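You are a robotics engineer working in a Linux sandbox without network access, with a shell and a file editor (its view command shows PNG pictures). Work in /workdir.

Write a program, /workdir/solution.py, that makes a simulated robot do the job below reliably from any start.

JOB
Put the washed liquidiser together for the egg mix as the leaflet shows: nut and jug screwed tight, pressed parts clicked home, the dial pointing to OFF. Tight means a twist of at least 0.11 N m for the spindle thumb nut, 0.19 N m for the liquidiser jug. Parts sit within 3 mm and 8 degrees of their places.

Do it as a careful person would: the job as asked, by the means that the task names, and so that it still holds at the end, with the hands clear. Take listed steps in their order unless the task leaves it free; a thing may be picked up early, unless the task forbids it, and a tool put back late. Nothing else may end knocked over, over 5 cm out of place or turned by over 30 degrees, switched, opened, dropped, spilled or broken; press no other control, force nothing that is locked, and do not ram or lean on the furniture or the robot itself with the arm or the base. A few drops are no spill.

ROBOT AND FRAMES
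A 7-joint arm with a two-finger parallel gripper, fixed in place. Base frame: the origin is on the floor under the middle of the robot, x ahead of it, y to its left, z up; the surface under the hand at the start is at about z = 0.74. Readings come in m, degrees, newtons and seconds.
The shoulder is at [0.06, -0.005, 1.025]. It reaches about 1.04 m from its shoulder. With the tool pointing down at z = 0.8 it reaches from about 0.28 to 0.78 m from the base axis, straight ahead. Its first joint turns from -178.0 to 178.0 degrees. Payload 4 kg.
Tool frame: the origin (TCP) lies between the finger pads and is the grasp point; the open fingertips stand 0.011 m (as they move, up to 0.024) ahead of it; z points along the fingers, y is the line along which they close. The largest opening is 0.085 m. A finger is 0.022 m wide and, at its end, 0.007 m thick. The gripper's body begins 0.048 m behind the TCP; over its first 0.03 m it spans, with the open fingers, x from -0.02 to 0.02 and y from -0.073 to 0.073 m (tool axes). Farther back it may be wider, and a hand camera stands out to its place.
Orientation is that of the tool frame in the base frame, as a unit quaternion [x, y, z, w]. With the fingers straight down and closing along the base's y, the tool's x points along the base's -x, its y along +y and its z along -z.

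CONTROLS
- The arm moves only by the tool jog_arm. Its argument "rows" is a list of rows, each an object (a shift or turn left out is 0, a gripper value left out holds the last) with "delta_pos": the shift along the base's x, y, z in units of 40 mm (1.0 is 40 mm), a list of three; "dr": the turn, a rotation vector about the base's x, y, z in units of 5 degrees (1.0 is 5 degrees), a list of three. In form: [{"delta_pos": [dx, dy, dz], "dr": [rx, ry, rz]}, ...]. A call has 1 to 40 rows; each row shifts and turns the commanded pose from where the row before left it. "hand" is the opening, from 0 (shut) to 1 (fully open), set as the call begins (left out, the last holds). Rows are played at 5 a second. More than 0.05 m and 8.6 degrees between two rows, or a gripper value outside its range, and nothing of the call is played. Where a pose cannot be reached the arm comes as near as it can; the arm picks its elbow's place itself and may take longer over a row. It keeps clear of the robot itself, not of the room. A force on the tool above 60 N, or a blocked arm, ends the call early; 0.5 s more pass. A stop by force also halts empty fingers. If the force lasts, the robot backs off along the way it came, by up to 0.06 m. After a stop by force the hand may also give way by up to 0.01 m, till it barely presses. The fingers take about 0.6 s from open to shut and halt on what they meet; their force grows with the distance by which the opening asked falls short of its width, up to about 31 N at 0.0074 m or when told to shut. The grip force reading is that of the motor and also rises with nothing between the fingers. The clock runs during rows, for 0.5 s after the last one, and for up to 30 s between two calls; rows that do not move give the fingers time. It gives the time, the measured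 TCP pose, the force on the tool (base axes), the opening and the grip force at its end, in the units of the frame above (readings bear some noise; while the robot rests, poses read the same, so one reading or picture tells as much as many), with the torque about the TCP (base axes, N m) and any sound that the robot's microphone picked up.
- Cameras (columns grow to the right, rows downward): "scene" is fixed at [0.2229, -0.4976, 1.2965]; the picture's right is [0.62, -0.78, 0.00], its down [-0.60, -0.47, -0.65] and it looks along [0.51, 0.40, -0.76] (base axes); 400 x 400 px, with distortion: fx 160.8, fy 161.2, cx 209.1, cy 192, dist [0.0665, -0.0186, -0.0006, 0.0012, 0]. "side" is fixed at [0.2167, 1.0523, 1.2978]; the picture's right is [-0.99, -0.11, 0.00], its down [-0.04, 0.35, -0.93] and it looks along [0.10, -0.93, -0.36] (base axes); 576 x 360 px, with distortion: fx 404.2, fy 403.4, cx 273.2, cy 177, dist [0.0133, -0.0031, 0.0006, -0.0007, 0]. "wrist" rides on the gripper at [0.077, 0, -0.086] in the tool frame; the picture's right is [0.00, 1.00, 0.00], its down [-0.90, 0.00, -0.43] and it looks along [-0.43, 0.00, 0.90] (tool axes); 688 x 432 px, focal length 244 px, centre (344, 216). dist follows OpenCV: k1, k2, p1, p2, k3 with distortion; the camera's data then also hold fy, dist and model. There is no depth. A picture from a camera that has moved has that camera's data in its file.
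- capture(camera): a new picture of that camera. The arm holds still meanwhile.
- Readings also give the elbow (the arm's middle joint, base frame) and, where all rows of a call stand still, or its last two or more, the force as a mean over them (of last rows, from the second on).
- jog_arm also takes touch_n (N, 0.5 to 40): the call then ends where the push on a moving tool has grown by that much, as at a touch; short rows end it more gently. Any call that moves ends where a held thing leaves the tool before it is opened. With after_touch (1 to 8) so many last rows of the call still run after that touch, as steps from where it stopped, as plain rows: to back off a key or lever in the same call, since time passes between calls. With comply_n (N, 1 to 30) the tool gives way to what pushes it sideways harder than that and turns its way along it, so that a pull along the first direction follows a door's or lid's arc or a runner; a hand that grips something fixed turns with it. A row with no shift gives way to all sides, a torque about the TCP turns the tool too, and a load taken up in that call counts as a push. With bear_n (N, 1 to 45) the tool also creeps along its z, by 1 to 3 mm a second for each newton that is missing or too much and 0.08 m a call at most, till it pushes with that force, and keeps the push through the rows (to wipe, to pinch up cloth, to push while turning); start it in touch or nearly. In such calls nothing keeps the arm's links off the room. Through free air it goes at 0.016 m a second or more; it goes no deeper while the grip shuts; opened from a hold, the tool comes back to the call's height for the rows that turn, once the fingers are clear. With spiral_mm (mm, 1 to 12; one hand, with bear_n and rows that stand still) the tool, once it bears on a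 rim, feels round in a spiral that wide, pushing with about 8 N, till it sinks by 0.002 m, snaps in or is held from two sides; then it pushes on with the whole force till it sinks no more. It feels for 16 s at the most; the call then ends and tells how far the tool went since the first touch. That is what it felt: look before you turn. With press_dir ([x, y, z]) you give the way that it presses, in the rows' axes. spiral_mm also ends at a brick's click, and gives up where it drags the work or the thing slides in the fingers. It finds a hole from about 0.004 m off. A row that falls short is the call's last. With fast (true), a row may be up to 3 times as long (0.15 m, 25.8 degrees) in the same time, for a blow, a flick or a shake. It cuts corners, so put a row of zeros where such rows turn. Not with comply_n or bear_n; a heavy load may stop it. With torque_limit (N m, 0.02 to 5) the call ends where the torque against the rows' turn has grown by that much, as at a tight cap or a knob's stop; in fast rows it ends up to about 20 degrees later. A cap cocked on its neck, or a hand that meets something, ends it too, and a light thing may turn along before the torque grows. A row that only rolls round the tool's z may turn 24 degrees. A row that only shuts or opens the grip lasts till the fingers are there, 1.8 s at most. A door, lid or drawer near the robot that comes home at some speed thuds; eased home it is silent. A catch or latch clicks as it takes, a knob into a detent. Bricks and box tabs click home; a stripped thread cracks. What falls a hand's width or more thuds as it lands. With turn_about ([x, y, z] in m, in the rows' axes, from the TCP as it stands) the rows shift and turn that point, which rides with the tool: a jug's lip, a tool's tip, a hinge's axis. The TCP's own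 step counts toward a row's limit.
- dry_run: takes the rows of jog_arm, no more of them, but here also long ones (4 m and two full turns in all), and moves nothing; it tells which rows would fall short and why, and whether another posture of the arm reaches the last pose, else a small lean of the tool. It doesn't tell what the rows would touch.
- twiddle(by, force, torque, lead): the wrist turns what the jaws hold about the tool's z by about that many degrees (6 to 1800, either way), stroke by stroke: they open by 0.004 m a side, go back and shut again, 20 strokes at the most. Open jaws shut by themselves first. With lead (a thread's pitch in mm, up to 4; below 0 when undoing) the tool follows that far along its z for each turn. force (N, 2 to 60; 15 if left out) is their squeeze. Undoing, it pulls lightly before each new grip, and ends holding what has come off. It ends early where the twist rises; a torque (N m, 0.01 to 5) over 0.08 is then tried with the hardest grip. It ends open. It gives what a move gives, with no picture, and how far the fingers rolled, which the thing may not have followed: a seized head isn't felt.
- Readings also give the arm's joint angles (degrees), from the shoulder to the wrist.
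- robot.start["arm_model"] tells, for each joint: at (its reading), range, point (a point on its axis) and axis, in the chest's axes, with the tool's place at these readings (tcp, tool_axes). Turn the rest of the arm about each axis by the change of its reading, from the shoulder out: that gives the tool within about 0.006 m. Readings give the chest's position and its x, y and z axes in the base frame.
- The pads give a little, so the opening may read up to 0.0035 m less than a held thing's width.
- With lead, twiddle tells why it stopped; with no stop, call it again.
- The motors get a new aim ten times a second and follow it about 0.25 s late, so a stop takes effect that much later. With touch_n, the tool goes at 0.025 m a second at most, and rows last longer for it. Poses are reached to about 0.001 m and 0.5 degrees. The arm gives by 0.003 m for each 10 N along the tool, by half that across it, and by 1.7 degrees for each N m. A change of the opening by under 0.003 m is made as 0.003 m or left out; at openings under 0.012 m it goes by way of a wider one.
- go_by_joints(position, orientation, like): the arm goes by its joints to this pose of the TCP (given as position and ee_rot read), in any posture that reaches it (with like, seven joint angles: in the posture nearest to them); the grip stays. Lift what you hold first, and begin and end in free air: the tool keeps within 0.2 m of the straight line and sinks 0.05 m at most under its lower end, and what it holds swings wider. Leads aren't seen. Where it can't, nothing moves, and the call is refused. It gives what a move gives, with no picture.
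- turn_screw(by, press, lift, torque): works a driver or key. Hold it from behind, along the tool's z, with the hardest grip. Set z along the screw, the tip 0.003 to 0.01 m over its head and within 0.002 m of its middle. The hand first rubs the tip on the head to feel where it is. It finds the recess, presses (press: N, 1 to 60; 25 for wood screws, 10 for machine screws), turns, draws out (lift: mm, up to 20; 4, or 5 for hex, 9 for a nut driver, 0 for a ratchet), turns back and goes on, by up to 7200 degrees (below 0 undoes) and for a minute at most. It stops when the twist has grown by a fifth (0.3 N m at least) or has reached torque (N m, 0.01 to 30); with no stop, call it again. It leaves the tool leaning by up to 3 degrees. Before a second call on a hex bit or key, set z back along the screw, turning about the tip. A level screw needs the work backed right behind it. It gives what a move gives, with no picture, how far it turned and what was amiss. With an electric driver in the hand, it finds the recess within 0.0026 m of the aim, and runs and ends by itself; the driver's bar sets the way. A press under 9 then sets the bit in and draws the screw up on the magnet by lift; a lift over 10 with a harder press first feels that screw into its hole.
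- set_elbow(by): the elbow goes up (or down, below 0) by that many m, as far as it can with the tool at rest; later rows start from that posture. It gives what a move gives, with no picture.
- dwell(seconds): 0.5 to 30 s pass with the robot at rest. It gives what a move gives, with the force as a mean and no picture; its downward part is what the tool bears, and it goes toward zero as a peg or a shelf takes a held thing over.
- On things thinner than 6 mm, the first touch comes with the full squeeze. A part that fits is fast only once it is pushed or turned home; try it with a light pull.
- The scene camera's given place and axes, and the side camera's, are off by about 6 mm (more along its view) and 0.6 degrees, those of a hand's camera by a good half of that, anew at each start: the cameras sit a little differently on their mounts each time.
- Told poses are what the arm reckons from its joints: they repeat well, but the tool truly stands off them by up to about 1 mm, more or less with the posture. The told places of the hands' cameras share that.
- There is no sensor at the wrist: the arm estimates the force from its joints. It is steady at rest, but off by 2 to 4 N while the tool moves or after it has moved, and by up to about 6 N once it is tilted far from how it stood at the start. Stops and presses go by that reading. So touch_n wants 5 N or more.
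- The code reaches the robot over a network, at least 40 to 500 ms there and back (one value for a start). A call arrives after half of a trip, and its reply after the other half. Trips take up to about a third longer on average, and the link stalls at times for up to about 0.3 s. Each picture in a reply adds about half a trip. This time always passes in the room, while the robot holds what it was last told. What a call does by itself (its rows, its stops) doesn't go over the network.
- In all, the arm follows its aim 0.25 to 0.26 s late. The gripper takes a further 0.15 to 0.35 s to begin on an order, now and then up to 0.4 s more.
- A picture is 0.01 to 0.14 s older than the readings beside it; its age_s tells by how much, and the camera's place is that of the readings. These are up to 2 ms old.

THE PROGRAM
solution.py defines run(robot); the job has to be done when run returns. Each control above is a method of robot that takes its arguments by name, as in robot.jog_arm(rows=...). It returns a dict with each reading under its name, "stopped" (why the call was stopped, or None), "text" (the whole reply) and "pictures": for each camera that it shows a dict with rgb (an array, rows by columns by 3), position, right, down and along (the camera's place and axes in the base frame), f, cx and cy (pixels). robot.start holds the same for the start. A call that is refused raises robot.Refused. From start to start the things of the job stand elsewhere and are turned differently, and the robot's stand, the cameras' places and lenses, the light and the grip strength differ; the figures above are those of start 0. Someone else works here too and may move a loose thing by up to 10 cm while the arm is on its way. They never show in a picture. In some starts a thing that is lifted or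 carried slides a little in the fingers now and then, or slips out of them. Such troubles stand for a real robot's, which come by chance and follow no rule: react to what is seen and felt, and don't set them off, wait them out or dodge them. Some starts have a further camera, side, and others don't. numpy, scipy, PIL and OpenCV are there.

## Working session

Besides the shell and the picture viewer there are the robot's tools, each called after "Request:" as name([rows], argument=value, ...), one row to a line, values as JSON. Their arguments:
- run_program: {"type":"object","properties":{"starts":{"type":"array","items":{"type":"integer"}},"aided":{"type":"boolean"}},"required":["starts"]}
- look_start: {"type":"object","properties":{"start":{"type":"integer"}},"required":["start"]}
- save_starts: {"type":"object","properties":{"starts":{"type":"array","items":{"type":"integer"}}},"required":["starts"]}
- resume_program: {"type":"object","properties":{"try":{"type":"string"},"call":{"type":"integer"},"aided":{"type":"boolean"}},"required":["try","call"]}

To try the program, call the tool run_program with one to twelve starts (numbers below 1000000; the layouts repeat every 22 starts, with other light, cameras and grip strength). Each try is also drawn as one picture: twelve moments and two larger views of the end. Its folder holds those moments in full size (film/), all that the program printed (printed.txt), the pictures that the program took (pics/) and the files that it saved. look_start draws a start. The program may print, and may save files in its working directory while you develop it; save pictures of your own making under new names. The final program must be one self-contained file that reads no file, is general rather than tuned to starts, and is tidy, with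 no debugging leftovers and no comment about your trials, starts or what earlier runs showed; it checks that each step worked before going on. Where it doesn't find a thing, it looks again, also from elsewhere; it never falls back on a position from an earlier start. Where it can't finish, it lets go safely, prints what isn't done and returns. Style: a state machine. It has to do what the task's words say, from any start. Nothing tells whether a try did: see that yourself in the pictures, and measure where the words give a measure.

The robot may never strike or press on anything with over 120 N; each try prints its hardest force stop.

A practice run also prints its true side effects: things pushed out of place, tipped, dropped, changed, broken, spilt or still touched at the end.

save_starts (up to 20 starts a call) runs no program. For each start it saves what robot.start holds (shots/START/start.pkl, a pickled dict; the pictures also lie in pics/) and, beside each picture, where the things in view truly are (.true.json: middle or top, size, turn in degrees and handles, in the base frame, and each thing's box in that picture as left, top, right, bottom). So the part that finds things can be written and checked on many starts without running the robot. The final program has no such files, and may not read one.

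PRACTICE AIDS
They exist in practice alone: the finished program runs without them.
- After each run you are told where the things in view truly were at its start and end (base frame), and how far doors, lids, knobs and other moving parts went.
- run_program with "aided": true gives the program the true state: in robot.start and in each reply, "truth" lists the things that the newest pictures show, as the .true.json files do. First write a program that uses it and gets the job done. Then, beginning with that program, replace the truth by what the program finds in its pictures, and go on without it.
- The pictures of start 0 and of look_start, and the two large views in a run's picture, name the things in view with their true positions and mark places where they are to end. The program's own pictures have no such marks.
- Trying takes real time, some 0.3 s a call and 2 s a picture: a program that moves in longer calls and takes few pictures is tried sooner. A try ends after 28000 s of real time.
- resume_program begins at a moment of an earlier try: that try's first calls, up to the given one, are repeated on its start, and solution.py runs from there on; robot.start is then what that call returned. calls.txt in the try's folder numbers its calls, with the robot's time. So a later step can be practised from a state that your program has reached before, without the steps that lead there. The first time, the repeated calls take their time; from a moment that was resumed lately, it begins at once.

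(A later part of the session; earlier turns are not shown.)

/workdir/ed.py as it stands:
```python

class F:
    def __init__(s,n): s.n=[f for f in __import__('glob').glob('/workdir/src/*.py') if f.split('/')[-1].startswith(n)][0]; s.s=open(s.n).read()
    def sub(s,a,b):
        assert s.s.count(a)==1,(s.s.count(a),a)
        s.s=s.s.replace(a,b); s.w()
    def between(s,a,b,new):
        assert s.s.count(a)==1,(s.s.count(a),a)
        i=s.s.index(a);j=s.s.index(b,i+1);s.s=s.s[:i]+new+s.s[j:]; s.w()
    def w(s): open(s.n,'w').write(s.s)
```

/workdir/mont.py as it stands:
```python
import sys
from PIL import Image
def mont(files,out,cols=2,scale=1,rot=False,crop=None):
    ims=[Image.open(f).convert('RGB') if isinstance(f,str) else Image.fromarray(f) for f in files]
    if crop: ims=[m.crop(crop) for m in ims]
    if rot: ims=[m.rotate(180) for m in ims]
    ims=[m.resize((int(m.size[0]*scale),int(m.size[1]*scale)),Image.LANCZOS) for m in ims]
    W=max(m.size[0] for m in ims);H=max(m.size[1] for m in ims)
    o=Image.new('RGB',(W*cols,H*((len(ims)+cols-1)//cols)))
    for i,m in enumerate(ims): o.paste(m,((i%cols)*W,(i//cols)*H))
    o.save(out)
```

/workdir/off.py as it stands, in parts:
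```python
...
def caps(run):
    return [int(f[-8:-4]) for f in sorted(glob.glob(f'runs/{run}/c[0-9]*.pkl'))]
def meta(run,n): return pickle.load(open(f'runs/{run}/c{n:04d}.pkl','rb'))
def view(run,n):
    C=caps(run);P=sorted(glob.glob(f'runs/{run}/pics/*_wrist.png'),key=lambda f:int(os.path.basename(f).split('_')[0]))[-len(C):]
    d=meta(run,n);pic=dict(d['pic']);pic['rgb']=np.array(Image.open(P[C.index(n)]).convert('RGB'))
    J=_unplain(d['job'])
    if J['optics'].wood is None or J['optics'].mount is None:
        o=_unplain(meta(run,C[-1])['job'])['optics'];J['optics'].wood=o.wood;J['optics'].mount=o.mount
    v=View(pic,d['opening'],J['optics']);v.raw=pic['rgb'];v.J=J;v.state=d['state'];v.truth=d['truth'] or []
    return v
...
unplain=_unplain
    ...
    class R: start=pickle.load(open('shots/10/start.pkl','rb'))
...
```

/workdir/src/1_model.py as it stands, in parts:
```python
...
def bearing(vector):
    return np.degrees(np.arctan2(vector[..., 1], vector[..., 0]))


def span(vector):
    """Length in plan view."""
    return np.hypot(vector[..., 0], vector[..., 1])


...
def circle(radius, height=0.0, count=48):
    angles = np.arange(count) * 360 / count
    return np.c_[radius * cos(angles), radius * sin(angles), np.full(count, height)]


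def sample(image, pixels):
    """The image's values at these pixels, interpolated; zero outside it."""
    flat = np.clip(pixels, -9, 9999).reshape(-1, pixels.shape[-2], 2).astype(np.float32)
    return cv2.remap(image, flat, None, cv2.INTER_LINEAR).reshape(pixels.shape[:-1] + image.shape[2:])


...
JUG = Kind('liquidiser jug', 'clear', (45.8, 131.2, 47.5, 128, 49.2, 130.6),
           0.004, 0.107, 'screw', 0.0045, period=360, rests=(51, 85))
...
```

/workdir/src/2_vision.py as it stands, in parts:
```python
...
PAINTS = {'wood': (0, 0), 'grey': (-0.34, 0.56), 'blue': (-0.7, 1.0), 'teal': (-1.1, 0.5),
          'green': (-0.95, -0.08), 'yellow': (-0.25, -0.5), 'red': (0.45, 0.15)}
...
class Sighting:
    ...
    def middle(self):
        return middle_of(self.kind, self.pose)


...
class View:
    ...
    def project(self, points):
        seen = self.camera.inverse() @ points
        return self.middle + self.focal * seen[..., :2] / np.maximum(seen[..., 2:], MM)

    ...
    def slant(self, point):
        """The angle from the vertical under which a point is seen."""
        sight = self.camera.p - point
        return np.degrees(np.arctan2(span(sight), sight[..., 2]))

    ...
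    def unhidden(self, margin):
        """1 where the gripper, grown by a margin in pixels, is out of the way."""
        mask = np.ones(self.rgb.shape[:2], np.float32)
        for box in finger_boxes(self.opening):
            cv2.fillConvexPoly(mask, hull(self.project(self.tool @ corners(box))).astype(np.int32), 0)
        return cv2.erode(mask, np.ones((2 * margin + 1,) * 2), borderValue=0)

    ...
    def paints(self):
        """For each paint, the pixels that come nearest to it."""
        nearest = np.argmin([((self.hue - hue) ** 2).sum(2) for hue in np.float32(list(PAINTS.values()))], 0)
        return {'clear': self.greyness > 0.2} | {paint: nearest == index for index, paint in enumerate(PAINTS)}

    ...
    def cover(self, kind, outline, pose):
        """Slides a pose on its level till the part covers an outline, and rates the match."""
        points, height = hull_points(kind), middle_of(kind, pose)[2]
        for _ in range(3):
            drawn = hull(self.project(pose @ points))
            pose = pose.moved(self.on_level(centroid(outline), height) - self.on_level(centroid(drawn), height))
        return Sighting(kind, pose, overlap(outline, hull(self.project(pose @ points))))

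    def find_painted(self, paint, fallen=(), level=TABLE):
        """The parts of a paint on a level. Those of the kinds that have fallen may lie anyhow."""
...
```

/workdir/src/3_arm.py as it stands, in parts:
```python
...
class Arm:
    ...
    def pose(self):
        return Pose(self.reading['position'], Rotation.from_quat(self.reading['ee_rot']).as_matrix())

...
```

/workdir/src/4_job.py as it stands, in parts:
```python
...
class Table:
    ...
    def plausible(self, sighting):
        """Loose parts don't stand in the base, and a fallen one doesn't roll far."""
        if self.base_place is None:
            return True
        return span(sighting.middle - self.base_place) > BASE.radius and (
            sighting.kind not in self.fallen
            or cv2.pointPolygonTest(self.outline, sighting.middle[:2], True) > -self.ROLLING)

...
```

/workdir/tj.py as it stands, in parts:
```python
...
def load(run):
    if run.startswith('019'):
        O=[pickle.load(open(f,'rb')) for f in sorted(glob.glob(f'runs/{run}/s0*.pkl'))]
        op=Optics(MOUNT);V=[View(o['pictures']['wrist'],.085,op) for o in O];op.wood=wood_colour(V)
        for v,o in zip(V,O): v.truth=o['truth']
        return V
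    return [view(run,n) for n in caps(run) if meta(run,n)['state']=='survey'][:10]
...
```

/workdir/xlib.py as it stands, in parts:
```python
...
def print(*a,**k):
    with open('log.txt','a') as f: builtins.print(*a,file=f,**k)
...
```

Request:
run_program(starts=[117,121,126,127,120,112,118,129])

```text
start 117: the program ran to its end; ended at 1413 s after 591 calls; force stops 0; side effects: none; picture: runs/040_start117/film.png
truly, at the start (base frame, m): liquidiser base middle [0.349, -0.531, 0.798], turned -154.0 degrees; jug collar middle [0.583, -0.311, 0.765], turned -4.0 degrees; seal ring middle [0.575, -0.088, 0.744], turned -147.0 degrees; frothing disc middle [0.396, -0.241, 0.746], turned 154.0 degrees; egg beater star middle [0.7, -0.197, 0.746], turned -131.0 degrees; drive gear middle [0.409, -0.32, 0.746], turned 109.0 degrees; rubber buffer middle [0.4, -0.404, 0.746], turned 29.0 degrees; rubber buffer middle [0.441, -0.284, 0.746], turned 90.0 degrees; rubber buffer middle [0.447, -0.35, 0.746], turned 98.0 degrees; spindle thumb nut middle [0.484, -0.436, 0.748], turned -159.0 degrees; liquidiser jug middle [0.421, -0.775, 0.806], turned -141.0 degrees; jug lid middle [0.098, -0.476, 0.754], turned 99.0 degrees; filler stopper middle [0.231, -0.652, 0.752], turned 97.0 degrees; speed dial middle [0.108, -0.74, 0.749], turned 28.0 degrees; pulse button middle [0.34, -0.728, 0.747], turned -162.0 degrees
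truly, at the end (base frame, m): liquidiser base middle [0.349, -0.531, 0.798], turned -154.0 degrees; jug collar middle [0.362, -0.56, 0.863], turned 25.0 degrees; seal ring middle [0.361, -0.56, 0.847], turned 157.0 degrees; frothing disc middle [0.362, -0.56, 0.857], turned 91.0 degrees; egg beater star middle [0.362, -0.56, 0.87], turned -154.0 degrees; drive gear middle [0.363, -0.559, 0.831], turned 86.0 degrees; spindle thumb nut middle [0.362, -0.56, 0.885], turned -129.0 degrees; liquidiser jug middle [0.346, -0.568, 0.918], turned -151.0 degrees; jug lid middle [0.362, -0.56, 0.99], turned 121.0 degrees; filler stopper middle [0.362, -0.56, 1.007], turned 121.0 degrees; speed dial middle [0.336, -0.462, 0.793], turned -154.0 degrees
The liquidiser is put together.

start 121: the program ran to its end; ended at 1530 s after 634 calls; force stops 0; side effects: none; picture: runs/040_start121/film.png
truly, at the start (base frame, m): liquidiser base middle [0.386, -0.591, 0.798], turned 126.0 degrees; jug collar middle [0.638, -0.442, 0.765], turned -127.0 degrees; seal ring middle [0.294, -0.191, 0.744], turned -100.0 degrees; frothing disc middle [0.733, -0.267, 0.746], turned -172.0 degrees; egg beater star middle [0.635, -0.173, 0.746], turned 15.0 degrees; drive gear middle [0.499, -0.24, 0.746], turned 71.0 degrees; rubber buffer middle [0.662, -0.277, 0.746], turned -124.0 degrees; rubber buffer middle [0.509, -0.193, 0.746], turned -111.0 degrees; rubber buffer middle [0.552, -0.198, 0.746], turned 67.0 degrees; spindle thumb nut middle [0.454, -0.461, 0.748], turned -123.0 degrees; liquidiser jug middle [0.443, -0.848, 0.806], turned -32.0 degrees; jug lid middle [0.136, -0.686, 0.754], turned 139.0 degrees; filler stopper middle [0.161, -0.57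, 0.752], turned 32.0 degrees; speed dial middle [0.257, -0.694, 0.749], turned -20.0 degrees; pulse button middle [0.116, -0.524, 0.747], turned -122.0 degrees
truly, at the end (base frame, m): liquidiser base middle [0.386, -0.591, 0.798], turned 126.0 degrees; jug collar middle [0.361, -0.61, 0.863], turned -55.0 degrees; seal ring middle [0.36, -0.61, 0.847], turned -127.0 degrees; liquidiser jug middle [0.351, -0.595, 0.918], turned 123.0 degrees; jug lid middle [0.361, -0.61, 0.99], turned -178.0 degrees; filler stopper middle [0.361, -0.61, 1.007], turned 26.0 degrees; speed dial middle [0.452, -0.567, 0.793], turned 125.0 degrees
The liquidiser is put together.

start 126: the program ran to its end; ended at 1448 s after 555 calls; force stops 0; side effects: none; picture: runs/040_start126/film.png
truly, at the start (base frame, m): liquidiser base middle [0.648, -0.046, 0.798], turned -88.0 degrees; jug collar middle [0.343, 0.153, 0.765], turned 82.0 degrees; seal ring middle [0.637, 0.298, 0.744], turned 137.0 degrees; frothing disc middle [0.707, 0.456, 0.746], turned -82.0 degrees; egg beater star middle [0.594, 0.477, 0.746], turned 18.0 degrees; drive gear middle [0.746, 0.178, 0.746], turned 70.0 degrees; rubber buffer middle [0.451, 0.167, 0.746], turned -41.0 degrees; rubber buffer middle [0.481, 0.321, 0.746], turned -70.0 degrees; rubber buffer middle [0.547, 0.396, 0.746], turned 64.0 degrees; rubber buffer middle [0.573, 0.232, 0.746], turned 81.0 degrees; spindle thumb nut middle [0.555, 0.327, 0.748], turned -39.0 degrees; liquidiser jug middle [0.659, -0.216, 0.806], turned -58.0 degrees; jug lid middle [0.356, -0.325, 0.754], turned 36.0 degrees; filler stopper middle [0.454, -0.148, 0.752], turned 29.0 degrees; speed dial middle [0.597,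 0.114, 0.749], turned 123.0 degrees; pulse button middle [0.518, 0.068, 0.747], turned 124.0 degrees
truly, at the end (base frame, m): liquidiser base middle [0.648, -0.046, 0.798], turned -88.0 degrees; jug collar middle [0.679, -0.043, 0.863], turned 92.0 degrees; seal ring middle [0.68, -0.044, 0.847], turned 111.0 degrees; frothing disc middle [0.679, -0.044, 0.857], turned -118.0 degrees; egg beater star middle [0.679, -0.044, 0.87], turned -29.0 degrees; spindle thumb nut middle [0.679, -0.043, 0.885], turned -27.0 degrees; liquidiser jug middle [0.68, -0.061, 0.918], turned -86.0 degrees; jug lid middle [0.679, -0.043, 0.99], turned 74.0 degrees; filler stopper middle [0.679, -0.043, 1.007], turned 44.0 degrees; speed dial middle [0.579, -0.03, 0.793], turned -88.0 degrees; leaflet middle [0.889, 0.249, 0.873], turned -94.0 degrees
The liquidiser is put together.

start 127: the program ran to its end; ended at 1456 s after 591 calls; force stops 0; side effects: none; picture: runs/040_start127/film.png
truly, at the start (base frame, m): liquidiser base middle [0.428, -0.494, 0.798], turned 47.0 degrees; jug collar middle [0.595, -0.442, 0.765], turned -70.0 degrees; seal ring middle [0.613, -0.02, 0.744], turned -151.0 degrees; frothing disc middle [0.791, -0.31, 0.746], turned -50.0 degrees; egg beater star middle [0.529, -0.19, 0.746], turned -157.0 degrees; drive gear middle [0.661, -0.313, 0.746], turned -47.0 degrees; rubber buffer middle [0.367, -0.369, 0.746], turned 180.0 degrees; rubber buffer middle [0.467, -0.344, 0.746], turned -49.0 degrees; rubber buffer middle [0.721, -0.072, 0.746], turned 47.0 degrees; rubber buffer middle [0.496, -0.362, 0.746], turned 179.0 degrees; spindle thumb nut middle [0.728, -0.402, 0.748], turned 52.0 degrees; liquidiser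 jug middle [0.269, -0.62, 0.806], turned 28.0 degrees; jug lid middle [0.138, -0.461, 0.754], turned 64.0 degrees; filler stopper middle [0.172, -0.57, 0.752], turned -58.0 degrees; speed dial middle [0.39, -0.27, 0.749], turned -122.0 degrees
truly, at the end (base frame, m): liquidiser base middle [0.428, -0.494, 0.798], turned 47.0 degrees; jug collar middle [0.406, -0.472, 0.863], turned -133.0 degrees; seal ring middle [0.406, -0.473, 0.847], turned 161.0 degrees; frothing disc middle [0.406, -0.472, 0.857], turned -74.0 degrees; rubber buffer middle [0.373, -0.474, 0.832], turned -61.0 degrees; spindle thumb nut middle [0.406, -0.472, 0.885], turned 87.0 degrees; liquidiser jug middle [0.126, -0.538, 0.778], turned 86.0 degrees; jug lid middle [0.138, -0.46, 0.754], turned 64.0 degrees; filler stopper middle [0.261, -0.462, 0.752], turned -78.0 degrees; speed dial middle [0.464, -0.554, 0.793], turned 46.0 degrees; pulse button middle [0.498, -0.518, 0.792], turned 131.0 degrees
Stopped: the liquidiser jug was not found. Not fitted: liquidiser jug, jug lid, filler stopper.

start 120: the program ran to its end; ended at 1952 s after 695 calls; force stops 0; side effects: none; picture: runs/040_start120/film.png
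truly, at the start (base frame, m): liquidiser base middle [0.5, -0.471, 0.798], turned -138.0 degrees; jug collar middle [0.762, -0.273, 0.765], turned 105.0 degrees; seal ring middle [0.756, -0.092, 0.744], turned -163.0 degrees; frothing disc middle [0.621, -0.315, 0.746], turned -144.0 degrees; egg beater star middle [0.835, -0.128, 0.746], turned 170.0 degrees; drive gear middle [0.365, -0.331, 0.746], turned -97.0 degrees; rubber buffer middle [0.354, -0.524, 0.746], turned -80.0 degrees; rubber buffer middle [0.557, -0.163, 0.746], turned -22.0 degrees; rubber buffer middle [0.576, -0.337, 0.746], turned 53.0 degrees; rubber buffer middle [0.556, -0.261, 0.746], turned -61.0 degrees; spindle thumb nut middle [0.414, -0.252, 0.748], turned 114.0 degrees; liquidiser jug middle [0.384, -0.648, 0.806], turned 50.0 degrees; jug lid middle [0.232, -0.704, 0.754], turned -122.0 degrees; filler stopper middle [0.261, -0.403, 0.752], turned -29.0 degrees; speed dial middle [0.552, -0.624, 0.749], turned 93.0 degrees; pulse button middle [0.216, -0.489, 0.747], turned -138.0 degrees
truly, at the end (base frame, m): liquidiser base middle [0.5, -0.471, 0.798], turned -138.0 degrees; jug collar middle [0.522, -0.493, 0.863], turned 43.0 degrees; seal ring middle [0.524, -0.493, 0.847], turned 158.0 degrees; liquidiser jug middle [0.509, -0.505, 0.918], turned -138.0 degrees; jug lid middle [0.522, -0.493, 0.99], turned -70.0 degrees; filler stopper middle [0.522, -0.493, 1.007], turned 12.0 degrees; speed dial middle [0.468, -0.408, 0.793], turned -137.0 degrees; pulse button middle [0.431, -0.442, 0.792], turned -122.0 degrees
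The liquidiser is put together.

start 112: the program ran to its end; ended at 1044 s after 404 calls; force stops 0; side effects: none; picture: runs/040_start112/film.png
truly, at the start (base frame, m): liquidiser base middle [0.645, -0.177, 0.798], turned -98.0 degrees; jug collar middle [0.6, 0.165, 0.765], turned 44.0 degrees; seal ring middle [0.609, 0.322, 0.744], turned 107.0 degrees; frothing disc middle [0.594, 0.037, 0.746], turned 39.0 degrees; egg beater star middle [0.68, 0.417, 0.746], turned 62.0 degrees; drive gear middle [0.712, -0.045, 0.746], turned -129.0 degrees; rubber buffer middle [0.585, -0.042, 0.746], turned -148.0 degrees; rubber buffer middle [0.758, -0.072, 0.746], turned -24.0 degrees; rubber buffer middle [0.531, 0.305, 0.746], turned 178.0 degrees; rubber buffer middle [0.724, 0.141, 0.746], turned -177.0 degrees; spindle thumb nut middle [0.783, 0.325, 0.748], turned -159.0 degrees; liquidiser jug middle [0.704, -0.345, 0.806], turned -94.0 degrees; jug lid middle [0.435, -0.57, 0.754], turned 165.0 degrees; filler stopper middle [0.838, -0.183, 0.752], turned 32.0 degrees; speed dial middle [0.437, -0.272, 0.749], turned 73.0 degrees; pulse button middle [0.384, -0.321, 0.747], turned 104.0 degrees
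truly, at the end (base frame, m): liquidiser base middle [0.645, -0.177, 0.798], turned -98.0 degrees; jug collar middle [0.675, -0.182, 0.863], turned 82.0 degrees; seal ring middle [0.675, -0.183, 0.847], turned 56.0 degrees; frothing disc middle [0.594, 0.037, 0.746], turned 39.0 degrees; egg beater star middle [0.68, 0.417, 0.746], turned 62.0 degrees; drive gear middle [0.675, -0.181, 0.831], turned -180.0 degrees; rubber buffer middle [0.649, -0.201, 0.832], turned -123.0 degrees; spindle thumb nut middle [0.783, 0.325, 0.748], turned -159.0 degrees; liquidiser jug middle [0.704, -0.345, 0.806], turned -94.0 degrees; jug lid middle [0.435, -0.57, 0.754], turned 165.0 degrees; filler stopper middle [0.838, -0.183, 0.752], turned 32.0 degrees; speed dial middle [0.58, -0.148, 0.793], turned -98.0 degrees
Stopped: the seal ring was not found. Not fitted: seal ring, frothing disc, egg beater star, spindle thumb nut, liquidiser jug, jug lid, filler stopper.

start 118: the program ran to its end; ended at 1350 s after 571 calls; force stops 0; side effects: none; picture: runs/040_start118/film.png
truly, at the start (base frame, m): liquidiser base middle [0.683, 0.047, 0.798], turned 15.0 degrees; jug collar middle [0.496, 0.006, 0.765], turned 99.0 degrees; seal ring middle [0.527, 0.441, 0.744], turned -122.0 degrees; frothing disc middle [0.587, 0.288, 0.746], turned -104.0 degrees; egg beater star middle [0.68, 0.354, 0.746], turned 32.0 degrees; drive gear middle [0.431, 0.376, 0.746], turned -38.0 degrees; rubber buffer middle [0.409, 0.052, 0.746], turned 128.0 degrees; rubber buffer middle [0.353, 0.074, 0.746], turned -103.0 degrees; rubber buffer middle [0.715, 0.419, 0.746], turned -156.0 degrees; spindle thumb nut middle [0.308, 0.231, 0.748], turned -47.0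 degrees; liquidiser jug middle [0.745, -0.188, 0.806], turned -37.0 degrees; jug lid middle [0.473, -0.286, 0.754], turned 75.0 degrees; filler stopper middle [0.492, -0.127, 0.752], turned 22.0 degrees; speed dial middle [0.562, 0.146, 0.749], turned 1.0 degrees; pulse button middle [0.566, -0.42, 0.747], turned 97.0 degrees
truly, at the end (base frame, m): liquidiser base middle [0.683, 0.047, 0.798], turned 15.0 degrees; jug collar middle [0.675, 0.077, 0.863], turned -166.0 degrees; seal ring middle [0.674, 0.077, 0.847], turned -169.0 degrees; frothing disc middle [0.675, 0.077, 0.857], turned -120.0 degrees; egg beater star middle [0.675, 0.077, 0.87], turned 15.0 degrees; drive gear middle [0.675, 0.077, 0.831], turned -65.0 degrees; rubber buffer middle [0.647, 0.094, 0.832], turned -179.0 degrees; spindle thumb nut middle [0.675, 0.077, 0.885], turned -45.0 degrees; liquidiser jug middle [0.692, 0.082, 0.918], turned 15.0 degrees; jug lid middle [0.675, 0.077, 0.99], turned 118.0 degrees; filler stopper middle [0.675, 0.077, 1.007], turned 44.0 degrees; speed dial middle [0.682, -0.023, 0.793], turned 15.0 degrees; pulse button middle [0.731, -0.01, 0.792], turned 95.0 degrees; leaflet middle [0.892, 0.26, 0.873], turned -90.0 degrees
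The liquidiser is put together.

start 129: the program ran to its end; ended at 1435 s after 562 calls; force stops 0; side effects: none; picture: runs/040_start129/film.png
truly, at the start (base frame, m): liquidiser base middle [0.575, -0.156, 0.798], turned -169.0 degrees; jug collar middle [0.482, 0.231, 0.765], turned -92.0 degrees; seal ring middle [0.415, 0.352, 0.744], turned -77.0 degrees; frothing disc middle [0.555, 0.007, 0.746], turned -77.0 degrees; egg beater star middle [0.712, 0.319, 0.746], turned -78.0 degrees; drive gear middle [0.594, 0.211, 0.746], turned -15.0 degrees; rubber buffer middle [0.682, 0.216, 0.746], turned -124.0 degrees; rubber buffer middle [0.441, -0.112, 0.746], turned -84.0 degrees; rubber buffer middle [0.647, 0.064, 0.746], turned 176.0 degrees; rubber buffer middle [0.465, -0.075, 0.746], turned -127.0 degrees; spindle thumb nut middle [0.704, 0.268, 0.748], turned 92.0 degrees; liquidiser jug middle [0.755, -0.187, 0.806], turned 0.0 degrees; jug lid middle [0.649, -0.529, 0.754], turned -176.0 degrees; filler stopper middle [0.447, -0.37, 0.752], turned -163.0 degrees; speed dial middle [0.48, 0.091, 0.749], turned -89.0 degrees; pulse button middle [0.595, -0.35, 0.747], turned -92.0 degrees
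truly, at the end (base frame, m): liquidiser base middle [0.575, -0.156, 0.798], turned -169.0 degrees; jug collar middle [0.579, -0.187, 0.863], turned -169.0 degrees; seal ring middle [0.578, -0.187, 0.847], turned -143.0 degrees; frothing disc middle [0.578, -0.187, 0.857], turned 152.0 degrees; egg beater star middle [0.579, -0.187, 0.87], turned -167.0 degrees; drive gear middle [0.581, -0.186, 0.831], turned -23.0 degrees; rubber buffer middle [0.608, -0.204, 0.832], turned -140.0 degrees; spindle thumb nut middle [0.579, -0.187, 0.885], turned 96.0 degrees; liquidiser jug middle [0.561, -0.19, 0.918], turned -170.0 degrees; jug lid middle [0.579, -0.187, 0.99], turned -178.0 degrees; filler stopper middle [0.579, -0.187, 1.007], turned -165.0 degrees; speed dial middle [0.58, -0.085, 0.793], turned -169.0 degrees
The liquidiser is put together.
```

```bash
cd /workdir && python sm.py 040 | cut -c1-420; sed -n '/STATE line_up ring/,$p' runs/040_start112/log.txt | grep -v "jog {} \|go_" | cut -c1-150 | awk '!/fit .* ring/ || c++<6' | head -50
```

```text
040_start112  @0:SB........ ring@270:latui<PUT305>llSlSlSlSl<BACK403>
     END 8 the seal ring was not found real 992
040_start117  @0:SB button@38:lat<PUT52>latuip(1.6)rc dial@89:lat<PUT103>latuip(1.6)rc......... nut@396:latuin(6.0)gngngnc[2172].. jug@448:lat<PUT462>latuijgjgjgjrc[364].. stopper@590:<BACK590>
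     END 15 None real 1325
040_start118  @0:SB... buffer@122:lat<PUT136>latuip(4.9)rc... collar@260:latuir(0.1)c<SB286>atuir(1.6)c ring@312:latllatuir(-0.7)c.. nut@411:latuin(5.3)gngngnc[2171].. jug@463:latuijgjgjrc[360].. stopper@570:<BACK570>
     END 15 None real 1340
040_start120  @0:SB. dial@66:lat<PUT80>latuip(1.8)rc..... collar@264:lat<PUT278>latuir(0.6)c. disc@339:latui<PUT374>l<INSP388>atu<LOST408>l<INSP416>atuir(0.4)c star@447:lat<PUT461>latuir(-0.0)c nut@502:latuin(6.2)gngngnc[2195].. jug@554:lat<PUT568>latuijgjgjgjrc[367].. stopper@694:<BACK694>
     . 408 jog {} t 1049.8 [0.5398, -0.3299, 0.9364] heard: thud stopped in row 4: the held thing left the tool; the commanded pose is now the measured one
     END 15 None real 1563
040_start121  @0:SB. dial@66:lat<PUT80>latuip(1.6)rc..... collar@262:lat<PUT276>latuir(-0.2)c. disc@337:lat<PUT351>latu<LOST375>l<INSP383>atuir(0.4)c. nut@440:latuin(5.7)gngngnc[2194].. jug@492:lat<PUT506>latuijgjgjgjrc[367].. stopper@633:<BACK633>
     . 375 jog {} t 793.5 [0.5897, -0.2506, 0.9433] heard: thud stopped in row 5: the held thing left the tool; the commanded pose is now the measured one
     END 15 None real 1386
040_start126  @0:SB button@38:latllatuip(0.7)rc........ disc@310:lat<PUT324>latuir(-0.1)c. nut@385:latuin(5.9)gngngnc[2171].. jug@437:latuijgjgjgjrc[367].. stopper@554:<BACK554>
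     END 15 None real 1336
040_start127  @0:SB......... disc@290:lat<PUT304>latuir(-0.1)c. nut@365:lat<PUT379>latuin(5.5)gngngnc[2198] stopper@430:lat<PUT444>la. jug@463:latu<LOST478>llSllSllSllSll<BACK590>
     . 478 jog {} t 1180.2 [0.2055, -0.6347, 1.0466] stopped in row 5: the held thing left the tool; the commanded pose is now the measured one
     END 12 the liquidiser jug was not found real 1665
040_start129  @0:SB......... disc@288:latu<LOST304>l<SB312>l<INSP322>atuir(0.1)c star@353:lat<PUT367>latuir(0.4)c nut@402:latuin(3.9)gngngnc[2171].. jug@454:latuijgjgjrc[361].. stopper@561:<BACK561>
     . 304 go_ {} t 663.8 [0.5508, -0.0647, 0.9455] heard: thud stopped: the held thing left the tool; the commanded pose is now the measured one
     END 15 None real 1359
STATE line_up ring call 284 real 609 cpu 121
     . 288 jog {'touch_n': 12} t 719.1 [0.6766, -0.1819, 0.9201] F [-0.1, 1.1, -1.1] w 0.0305 0.1 j [-16, 52, 1, 47, -1, 81, -1]
   fit 289 base 0.11 shift [-0.5 -0.2] 
   fit 289 ring 0.12 shift [ 0.3 -0.6] 
STATE insert ring call 290 real 617 cpu 121
     . 292 jog {'touch_n': 5} t 725.9 [0.6766, -0.1819, 0.8754] F [1.2, 1.9, 0.4] w 0.03 0.1 j [-16, 54, 1, 52, -1, 74, -1] stopped in row 14: touch
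     . 295 jog {'touch_n': 5} t 732.6 [0.6787, -0.1825, 0.8754] F [-0.1, 2.1, 1.8] w 0.03 0.0 j [-16, 54, 2, 51, -1, 75, -1] stopped in row 14: touch
     . 298 jog {'touch_n': 5} t 739.2 [0.6757, -0.1814, 0.8755] F [-0.2, 2.3, 1.8] w 0.03 0.0 j [-16, 54, 2, 52, -1, 74, -1] stopped in row 14: touch
     . 301 jog {'touch_n': 5} t 745.9 [0.6759, -0.1835, 0.8755] F [0.5, 1.7, 1.0] w 0.03 0.2 j [-16, 54, 2, 52, -1, 74, 0] stopped in row 14: touch
     . 304 jog {'touch_n': 5} t 752.5 [0.6771, -0.1802, 0.8755] F [-0.8, 2.7, 0.9] w 0.03 0.1 j [-16, 54, 2, 52, -1, 74, -1] stopped in row 14: touch
STATE put_down ring call 305 real 636 cpu 122
     . 309 jog {'touch_n': 12} t 768.5 [0.5099, -0.29, 0.7914] F [0.9, -0.3, 0.0] w 0.03 0.1 j [-32, 46, 1, 86, -1, 47, -1]
     . 310 jog {'touch_n': 5} t 771.3 [0.51, -0.2899, 0.7643] F [-0.4, 2.0, 0.5] w 0.03 0.1 j [-32, 49, 1, 87, -1, 44, -1] stopped in row 9: touch
     . 311 jog {'hand': 0.141} t 773.0 [0.5104, -0.2901, 0.7651] F [-0.4, 0.7, 1.5] w 0.012 0.0 j [-32, 49, 1, 87, -1, 44, -1]
STATE locate ring call 312 real 646 cpu 124
     . 314 jog {'hand': 1.0} t 778.6 [0.5102, -0.2899, 0.9402] F [1.0, 1.4, 0.6] w 0.0853 0.1 j [-32, 35, 2, 77, -1, 68, -1]
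     . 318 jog {'touch_n': 12} t 784.3 [0.4692, -0.2637, 0.9408] F [-0.4, 2.2, -0.7] w 0.0853 0.1 j [-33, 20, 0, 106, 0, 37, 1]
STATE locate ring call 319 real 658 cpu 128
STATE survey ring call 319 real 658 cpu 128
STATE locate ring call 340 real 748 cpu 162
STATE survey ring call 340 real 748 cpu 162
STATE locate ring call 361 real 844 cpu 195
STATE survey ring call 361 real 844 cpu 195
STATE locate ring call 382 real 915 cpu 228
STATE survey ring call 382 real 915 cpu 228
STATE locate ring call 403 real 979 cpu 256
STATE back_off ring call 403 real 979 cpu 256
STATE report ring call 404 real 992 cpu 256
END 8 the seal ring was not found real 992
```

```bash
cd /workdir && sed -n '/STATE locate stopper/,$p' runs/040_start127/log.txt | cut -c1-170 | head -75
```

```text
STATE locate stopper call 430 real 1072 cpu 168
     . 431 jog {} t 1067.3 [0.3769, -0.4326, 0.9488] F [-0.6, -0.5, 0.1] w 0.0851 0.0 j [-56, 35, -3, 76, 1, 69, 72]
     . 432 go_ {} t 1071.7 [0.1623, -0.5271, 0.9393] F [-0.5, -0.8, 0.1] w 0.0851 0.0 j [-78, 36, 2, 76, -2, 68, 1]
     . 433 jog {} t 1072.8 [0.1625, -0.527, 0.9398] F [-1.0, 0.0, -0.6] w 0.0851 0.0 j [-78, 24, 2, 99, -2, 37, 2]
     . 434 jog {'touch_n': 12} t 1073.5 [0.1627, -0.527, 0.9398] F [-0.8, -0.3, -0.7] w 0.0851 0.0 j [-78, 24, 2, 99, -2, 37, 2]
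   fit 435 stopper 0.33 shift [-0.1 -0. ] 
STATE approach stopper call 435 real 1082 cpu 172
     . 436 jog {'hand': 0.576} t 1086.7 [0.1627, -0.5269, 0.9396] F [-0.8, -0.3, -0.6] w 0.0493 0.1 j [-78, 24, 2, 99, -2, 37, 2]
     . 437 jog {} t 1088.2 [0.1624, -0.527, 0.94] F [0.4, -0.4, 1.1] w 0.0493 0.1 j [-78, 35, 1, 77, -1, 68, 1]
     . 438 go_ {} t 1091.0 [0.1604, -0.5274, 0.9395] F [-2.0, -0.4, 0.0] w 0.0493 0.0 j [-79, 36, 1, 76, -1, 68, 40]
     . 439 jog {} t 1092.5 [0.1685, -0.5657, 0.9404] F [0.4, -0.1, -1.2] w 0.0493 0.0 j [-102, 31, -15, 95, -24, 38, 68]
     . 440 jog {'touch_n': 12} t 1098.5 [0.1677, -0.5656, 0.8044] F [-0.8, 0.5, 0.2] w 0.0493 0.1 j [-106, 46, -22, 101, -27, 18, 78]
     . 441 jog {'touch_n': 7} t 1100.5 [0.167, -0.566, 0.7776] F [-1.2, -1.0, 0.1] w 0.0493 0.0 j [-107, 50, -23, 102, -27, 15, 80]
STATE take stopper call 441 real 1107 cpu 179
   fit 442 stopper 0.25 shift [ 0.3 -0.2] 
     . 443 jog {'hand': 0.0} t 1101.9 [0.1673, -0.5656, 0.7775] F [-0.7, -0.9, 0.3] w 0.0341 27.9 j [-107, 50, -23, 102, -27, 15, 80]
     . 444 jog {} t 1103.1 [0.1678, -0.566, 0.8077] F [-1.6, 0.5, -0.3] w 0.0341 28.0 j [-106, 46, -22, 101, -27, 19, 78]
STATE put_down stopper call 444 real 1110 cpu 180
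     . 445 jog {} t 1106.9 [0.1518, -0.4877, 0.9527] F [0.6, 0.5, 0.3] w 0.0341 27.6 j [-80, 30, 0, 84, 0, 66, 40]
     . 446 go_ {} t 1109.3 [0.2575, -0.4551, 0.9515] F [-1.1, -1.2, 0.0] w 0.0341 27.7 j [-66, 30, 2, 84, -1, 66, 8]
     . 447 jog {} t 1110.8 [0.2576, -0.4555, 0.9519] F [-0.8, -1.3, -1.8] w 0.0341 28.4 j [-74, 15, -5, 117, -11, 18, 19]
     . 448 jog {'touch_n': 12} t 1117.3 [0.2572, -0.4551, 0.8028] F [-1.9, 1.0, 1.1] w 0.0341 28.3 j [-79, 36, -13, 126, -11, -11, 22]
     . 449 jog {'touch_n': 5} t 1119.8 [0.2573, -0.4555, 0.7776] F [-0.9, 0.1, 1.4] w 0.0341 27.7 j [-79, 40, -13, 126, -10, -16, 22] stopped in row 9: touch
     . 450 jog {'hand': 0.576} t 1121.1 [0.2573, -0.4555, 0.7776] F [-0.7, 0.0, 0.7] w 0.0495 0.0 j [-79, 40, -13, 126, -10, -16, 22]
     . 451 jog {} t 1122.2 [0.246, -0.435, 0.8168] F [-1.7, -0.4, -0.8] w 0.0495 0.0 j [-81, 33, -14, 130, -10, -11, 21]
STATE locate stopper call 451 real 1123 cpu 181
     . 452 jog {} t 1123.6 [0.2456, -0.435, 0.9403] F [0.0, -1.4, -0.6] w 0.0495 0.1 j [-78, 14, -10, 122, -10, 15, 19]
     . 453 jog {'hand': 1.0} t 1124.9 [0.2463, -0.4358, 0.9404] F [-0.4, -1.0, -0.3] w 0.0851 0.1 j [-78, 14, -9, 122, -10, 15, 19]
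     . 454 jog {} t 1126.9 [0.2364, -0.4141, 0.94] F [0.1, -0.1, 0.5] w 0.0851 0.0 j [-67, 25, 0, 95, 0, 60, 7]
     . 455 go_ {} t 1127.9 [0.2394, -0.4123, 0.94] F [-1.0, -1.0, 0.7] w 0.0851 0.1 j [-66, 25, 1, 95, -1, 60, 1]
     . 456 jog {} t 1129.1 [0.2394, -0.4121, 0.94] F [-1.7, -0.9, -0.4] w 0.0851 0.0 j [-66, 16, 1, 111, 0, 38, 0]
     . 457 jog {'touch_n': 12} t 1129.8 [0.2394, -0.4122, 0.9402] F [-1.7, -0.8, -0.3] w 0.0851 0.0 j [-66, 16, 1, 111, 0, 38, 0]
   fit 458 stopper 0.31 shift [0. 0.] 
STATE approach stopper call 458 real 1138 cpu 186
STATE choose stopper call 458 real 1150 cpu 191
STATE locate lid call 458 real 1150 cpu 191
     . 459 jog {} t 1141.2 [0.2244, -0.3776, 0.94] F [-0.6, -1.1, 0.0] w 0.0851 0.1 j [-65, 20, 2, 103, 0, 57, 0]
     . 460 go_ {} t 1142.6 [0.1283, -0.406, 0.9399] F [-0.6, 0.3, 0.9] w 0.0851 0.1 j [-79, 20, 2, 102, -1, 57, 1]
     . 461 jog {} t 1143.5 [0.1288, -0.4058, 0.9397] F [-0.3, -0.3, 0.5] w 0.0851 0.1 j [-79, 13, 2, 116, -1, 38, 1]
     . 462 jog {'touch_n': 12} t 1144.2 [0.1287, -0.4059, 0.9399] F [-0.4, -0.4, 0.5] w 0.0851 0.0 j [-79, 13, 2, 116, -1, 38, 1]
   fit 463 lid 0.24 shift [0. 0.] 
STATE approach lid call 463 real 1164 cpu 194
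STATE choose lid call 463 real 1169 cpu 198
STATE locate jug call 463 real 1169 cpu 198 turned 0
     . 464 jog {} t 1152.8 [0.1287, -0.4055, 0.9399] F [-0.5, -0.2, 0.7] w 0.0851 0.0 j [-78, 20, 3, 103, -1, 57, 1]
     . 465 go_ {} t 1153.8 [0.1807, -0.3931, 0.9399] F [-1.3, -1.1, 0.8] w 0.0851 0.0 j [-73, 20, 0, 102, 0, 57, 0]
     . 466 jog {} t 1155.7 [0.2421, -0.5928, 0.9391] F [-0.9, 0.7, -0.6] w 0.0851 0.0 j [-73, 33, 0, 87, 0, 38, 0]
     . 467 jog {'touch_n': 12} t 1156.5 [0.242, -0.5924, 0.9394] F [-1.3, 0.8, -0.7] w 0.0851 0.1 j [-73, 32, 0, 87, 0, 38, 0]
   fit 468 jug 0.21 shift [0. 0.] 
STATE approach jug call 468 real 1180 cpu 203 turned 0
     . 469 jog {'hand': 0.306} t 1167.2 [0.242, -0.5924, 0.9394] F [-1.3, 0.7, -0.7] w 0.0264 0.0 j [-73, 32, 0, 87, 0, 38, 0]
     . 470 jog {} t 1169.0 [0.2365, -0.5735, 0.9398] F [-2.9, -1.5, -0.2] w 0.0264 0.1 j [-73, 44, 1, 60, -1, 76, 0]
     . 471 go_ {} t 1170.0 [0.1938, -0.5845, 0.9399] F [-0.1, 0.1, 0.2] w 0.0264 0.0 j [-76, 44, 3, 60, -2, 76, -2]
     . 472 jog {} t 1170.9 [0.205, -0.6351, 0.9405] F [-2.1, 1.0, 0.9] w 0.0264 0.1 j [-79, 53, 1, 42, -6, 85, 0]
     . 473 jog {'touch_n': 12} t 1172.8 [0.2055, -0.6354, 0.9101] F [0.0, -0.3, -0.1] w 0.0264 0.1 j [-80, 54, -1, 46, -4, 80, -1]
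     . 474 jog {'touch_n': 7} t 1176.1 [0.2051, -0.6354, 0.872] F [-1.0, 0.4, 0.7] w 0.0264 0.0 j [-80, 56, -1, 50, -5, 74, 0]
STATE take jug call 474 real 1193 cpu 207 turned 0
   fit 475 jug 0.11 shift [0.1 0.1] 
     . 476 jog {'hand': 0.0} t 1177.6 [0.2051, -0.6355, 0.872] F [-0.8, 0.0, 1.1] w 0.0044 25.5 j [-80, 56, -1, 50, -5, 74, 0]
     . 477 jog {} t 1178.8 [0.205, -0.6357, 0.9011] F [-1.0, -0.8, -2.2] w 0.0044 25.0 j [-80, 54, 0, 47, -5, 79, 0]
STATE line_up jug call 477 real 1196 cpu 207 turned 0
     . 478 jog {} t 1180.2 [0.2055, -0.6347, 1.0466] F [-1.0, -2.0, -0.6] w 0.0 20.0 j [-80, 52, 0, 24, -6, 101, -2] stopped in row 5: the held thing left the tool; the c
STATE lost jug call 478 real 1197 cpu 207 turned 0
STATE back_off jug call 478 real 1197 cpu 207 turned 0
     . 479 jog {} t 1180.9 [0.2054, -0.6348, 1.0465] F [-0.7, -2.1, -0.1] w 0.0 20.0 j [-80, 53, 0, 24, -6, 102, -2]
STATE locate jug call 479 real 1197 cpu 207 turned 0
     . 480 jog {} t 1181.7 [0.2054, -0.6348, 1.0463] F [-0.7, -2.1, -0.1] w 0.0 20.1 j [-80, 53, 0, 24, -6, 102, -2]
     . 481 jog {'hand': 1.0} t 1183.4 [0.2054, -0.6347, 1.0463] F [-0.7, -2.1, 0.0] w 0.0847 0.0 j [-80, 53, 0, 24, -6, 102, -2]
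     . 482 jog {} t 1184.8 [0.1936, -0.5849, 1.0467] F [-1.0, -1.3, 0.4] w 0.0847 0.2 j [-76, 42, 2, 44, -2, 94, -3]
     . 483 go_ {} t 1186.4 [0.1938, -0.5848, 0.9408] F [0.0, -0.6, 1.2] w 0.0847 0.1 j [-77, 44, 2, 59, -1, 76, 1]
     . 484 jog {} t 1188.5 [0.1969, -0.5982, 0.9394] F [-2.0, -0.7, 1.1] w 0.0847 0.0 j [-76, 32, 1, 88, -2, 37, 1]
     . 485 jog {'touch_n': 12} t 1189.3 [0.1971, -0.5983, 0.9396] F [-2.1, 0.3, -0.3] w 0.0847 0.0 j [-76, 32, 1, 88, -2, 38, 1]
STATE locate jug call 486 real 1207 cpu 212 turned 0
STATE survey jug call 486 real 1207 cpu 212 turned 0
     . 487 jog {} t 1195.7 [0.1977, -0.5974, 1.04] F [-2.3, -0.5, -0.1] w 0.0847 0.0 j [-76, 27, 2, 77, -2, 54, 1]
```

```bash
cd /workdir && cat > t.py <<'E'
from off import *
run='040_start127'
P=np.array([.126,-.538,.778]);ims=[]
for n in caps(run):
    if 480<n<520:
        v=view(run,n);q=v.project(P)
        if 0<q[0]<688 and 0<q[1]<432:
            print(n,v.state,q,round(v.slant(P)))
            ims.append(cv2.resize(v.raw,None,fx=.6,fy=.6,interpolation=cv2.INTER_AREA))
ims=ims[:6]
while len(ims)%3: ims.append(0*ims[0])
Image.fromarray(np.vstack([np.hstack(ims[i:i+3]) for i in range(0,len(ims),3)])).save('v.png')
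for n in caps(run):
    if n>480 and meta(run,n)['state']=='locate':
        J=unplain(meta(run,n)['job']);print(n,[(s.middle.round(3),round(s.pose.tilt),round(bearing(s.pose.R[:,2])),round(float(s.score),2)) for s in J['table'].sightings if s.kind is JUG])
E
python t.py
```

```text
486 locate [390.725 305.089] 25
489 survey [427.922 150.248] 21
491 survey [561.634 231.984] 42
493 survey [624.295 360.095] 55
505 survey [583.05  411.767] 47
507 survey [430.06  318.238] 23
512 locate [339.146 200.413] 4
515 survey [288.331 141.383] 17
517 survey [448.64  156.129] 24
519 survey [574.726 247.219] 45
486 [(array([ 0.206, -0.635,  0.806]), 0, 0, 1.0)]
512 [(array([ 0.125, -0.553,  0.783]), 85, 175, 0.2)]
538 [(array([ 0.124, -0.554,  0.783]), 85, 175, 0.2)]
564 [(array([ 0.125, -0.554,  0.783]), 85, 175, 0.22)]
590 [(array([ 0.125, -0.553,  0.783]), 85, 175, 0.2)]
```

View /workdir/v.png

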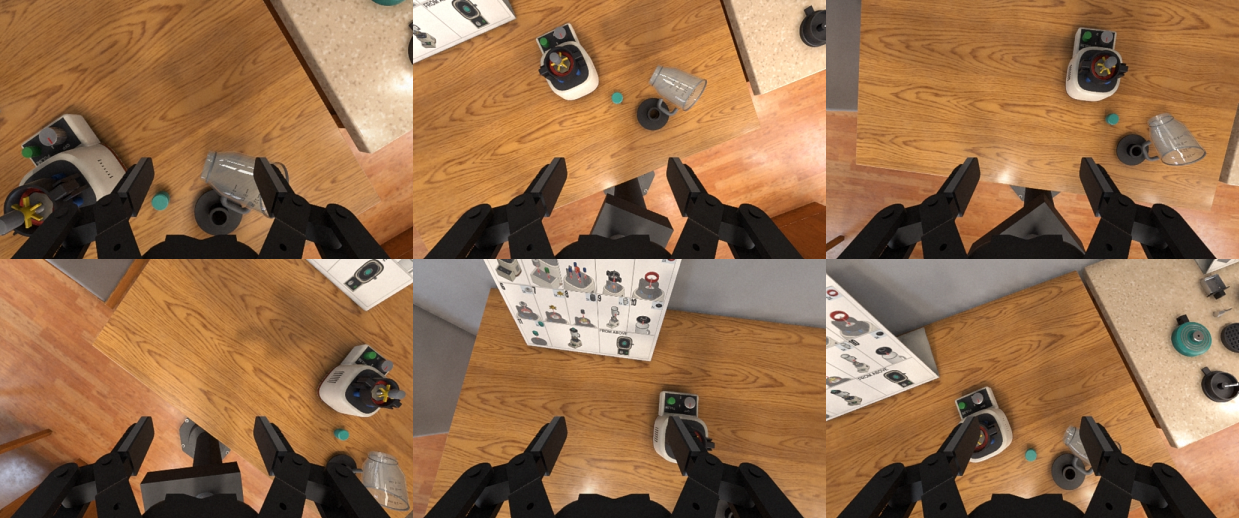

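```bash
cd /workdir && cat > t.py <<'E'
from off import *
rows=[]
for run,n in (('040_start127',512),('040_start127',486),('039_start21',52),('039_start14',52)):
    if n not in caps(run): n=[m for m in caps(run) if m>=n][0]
    v=view(run,n)
    rel=np.log(v.rgb[...,0]+4)-np.log(v.optics.wood[0]+4)
    m=v.paints['clear']
    im=np.stack([m*255,(m&(rel>-0.7))*255,(m&(rel>-0.45))*255],-1).astype(np.uint8)
    rows.append(cv2.resize(np.hstack([v.raw,im]),None,fx=.45,fy=.45,interpolation=cv2.INTER_AREA))
Image.fromarray(np.vstack([np.hstack(rows[:2]),np.hstack(rows[2:])])).save('v.png')
E
python t.py
```

```text
(no output)
```

View /workdir/v.png

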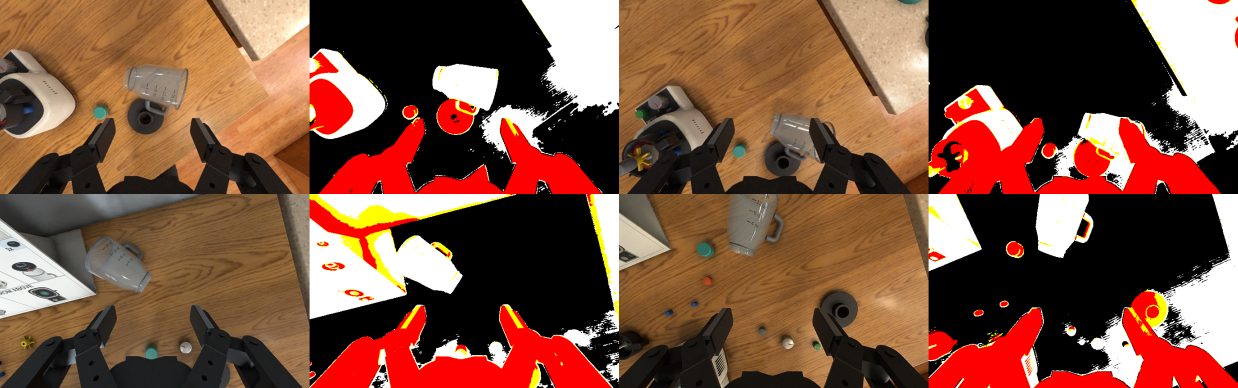

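```bash
cd /workdir && cat > tk.py <<'E'
from off import *
import json
def cases():
    out=[]
    for run in sorted(os.listdir('runs')):
        if run[:3]<'032': continue
        last=None;k=0
        for n in caps(run):
            d=meta(run,n)
            if d['state'] not in('locate','survey'): continue
            T=[t['centre'] for t in d['truth'] or [] if t['name']==JUG.name and 40<t['tilt']<100]
            if run=='040_start127' and n>480: T=[[.126,-.538,.778]]
            if T:
                if T[0]!=last: k=Counter();last=T[0]
                v=view(run,n);q=v.project(np.array(T[0]))
                if v.slant(np.array(T[0]))<50 and sample(v.unhidden(25),q[None])[0]>.5 and k[d['state']]<(2 if d['state']=='locate' else 3):
                    k[d['state']]+=1;out.append((run,n,d['state'],T[0]))
    return out
if __name__=='__main__':
    C=cases();json.dump(C,open('lying.json','w'));print(len(C))
    R=[]
    for run,n,st,T in C:
        v=view(run,n);q=v.project(np.array(T)+circle(.012))
        red=np.log(v.rgb[...,0]+4);w=np.float32((v.greyness<.2)*v.unhidden(3))
        loc=cv2.blur(red*w,(101,101))/np.maximum(cv2.blur(w,(101,101)),1e-3)
        R.append((np.median(sample(v.greyness,q)),np.median(sample(red-loc,q))))
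    print(np.percentile(R,[0,5,25,50,75,95,100],axis=0).T)
E
time python tk.py
```

```text
144
[[ 0.792  0.857  0.893  0.925  0.94   0.982  0.999]
 [-0.167 -0.105 -0.045  0.004  0.048  0.165  0.251]]
real	0m13.496s
user	0m12.647s
sys	0m0.697s
```

```bash
cd /workdir && cp -r src src_040 && python - <<'E'
from ed import F
f=F('2')
f.sub('''        return {'clear': self.greyness > 0.2} | {paint: nearest == index for index, paint in enumerate(PAINTS)}
''','''        return {paint: nearest == index for index, paint in enumerate(PAINTS)} | {'clear': self.clear()}

    def clear(self):
        """The pixels where the wood, seen through the jug, turns grey but keeps its share of red."""
        red = np.log(self.rgb[..., 0] + 4)
        wood = (self.greyness < 0.2) * self.unhidden(3)
        nearby = cv2.blur(red * wood, (151, 151)) / np.maximum(cv2.blur(wood, (151, 151)), 1e-3)
        mask = np.uint8((self.greyness > 0.6) & (np.abs(red - nearby) < 0.35))
        return cv2.medianBlur(mask, 7) > 0
''')
f.between('''            sound = seen[window][grown].all()
''','''                sound &= (patch.sum()''','''            sound = paint == 'clear' or seen[window][grown].all()
            if paint == 'grey':  # the fringe of a blue part looks grey, too
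''')
f.sub('''                covers = [self.cover(kind, outline, guess) for kind in kinds
''','''                covers = [self.cover(kind, outline, guess)
                          for kind in kinds if span(plan).max() > kind.radius - 0.015
''')
F('4').sub("empty = wood * ~view.paints['clear']","empty = wood * (view.greyness < 0.2)")
E
cat > tk2.py <<'E'
from off import *
import json
from multiprocessing import Pool
def one(c):
    run,n,st,T=c;v=view(run,n);t=time.time()
    S=[s for s in v.find_painted('clear',{JUG}) if s.pose.tilt>10]
    good=[s for s in S if span(s.middle-T)<.03]
    bad=[s for s in S if s not in good and v.J['table'].plausible(s)]
    return run,n,st,[(round(s.pose.tilt),round(bearing(s.pose.R[:,2])),round(float(s.score),2)) for s in good],[(s.middle.round(2).tolist(),round(float(s.score),2)) for s in bad],time.time()-t
cv2.setNumThreads(1)
R=Pool(2).map(one,json.load(open('lying.json')),1)
for r in R:
    if not r[3] or r[4]: print(*r[:5])
print(sum(bool(r[3]) for r in R),len(R),np.mean([r[5] for r in R]),np.percentile([r[3][0][2] for r in R if r[3]],[0,10,50,100]))
E
OMP_NUM_THREADS=1 OPENBLAS_NUM_THREADS=1 timeout 570 python tk2.py
```

```text
(no output)
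```

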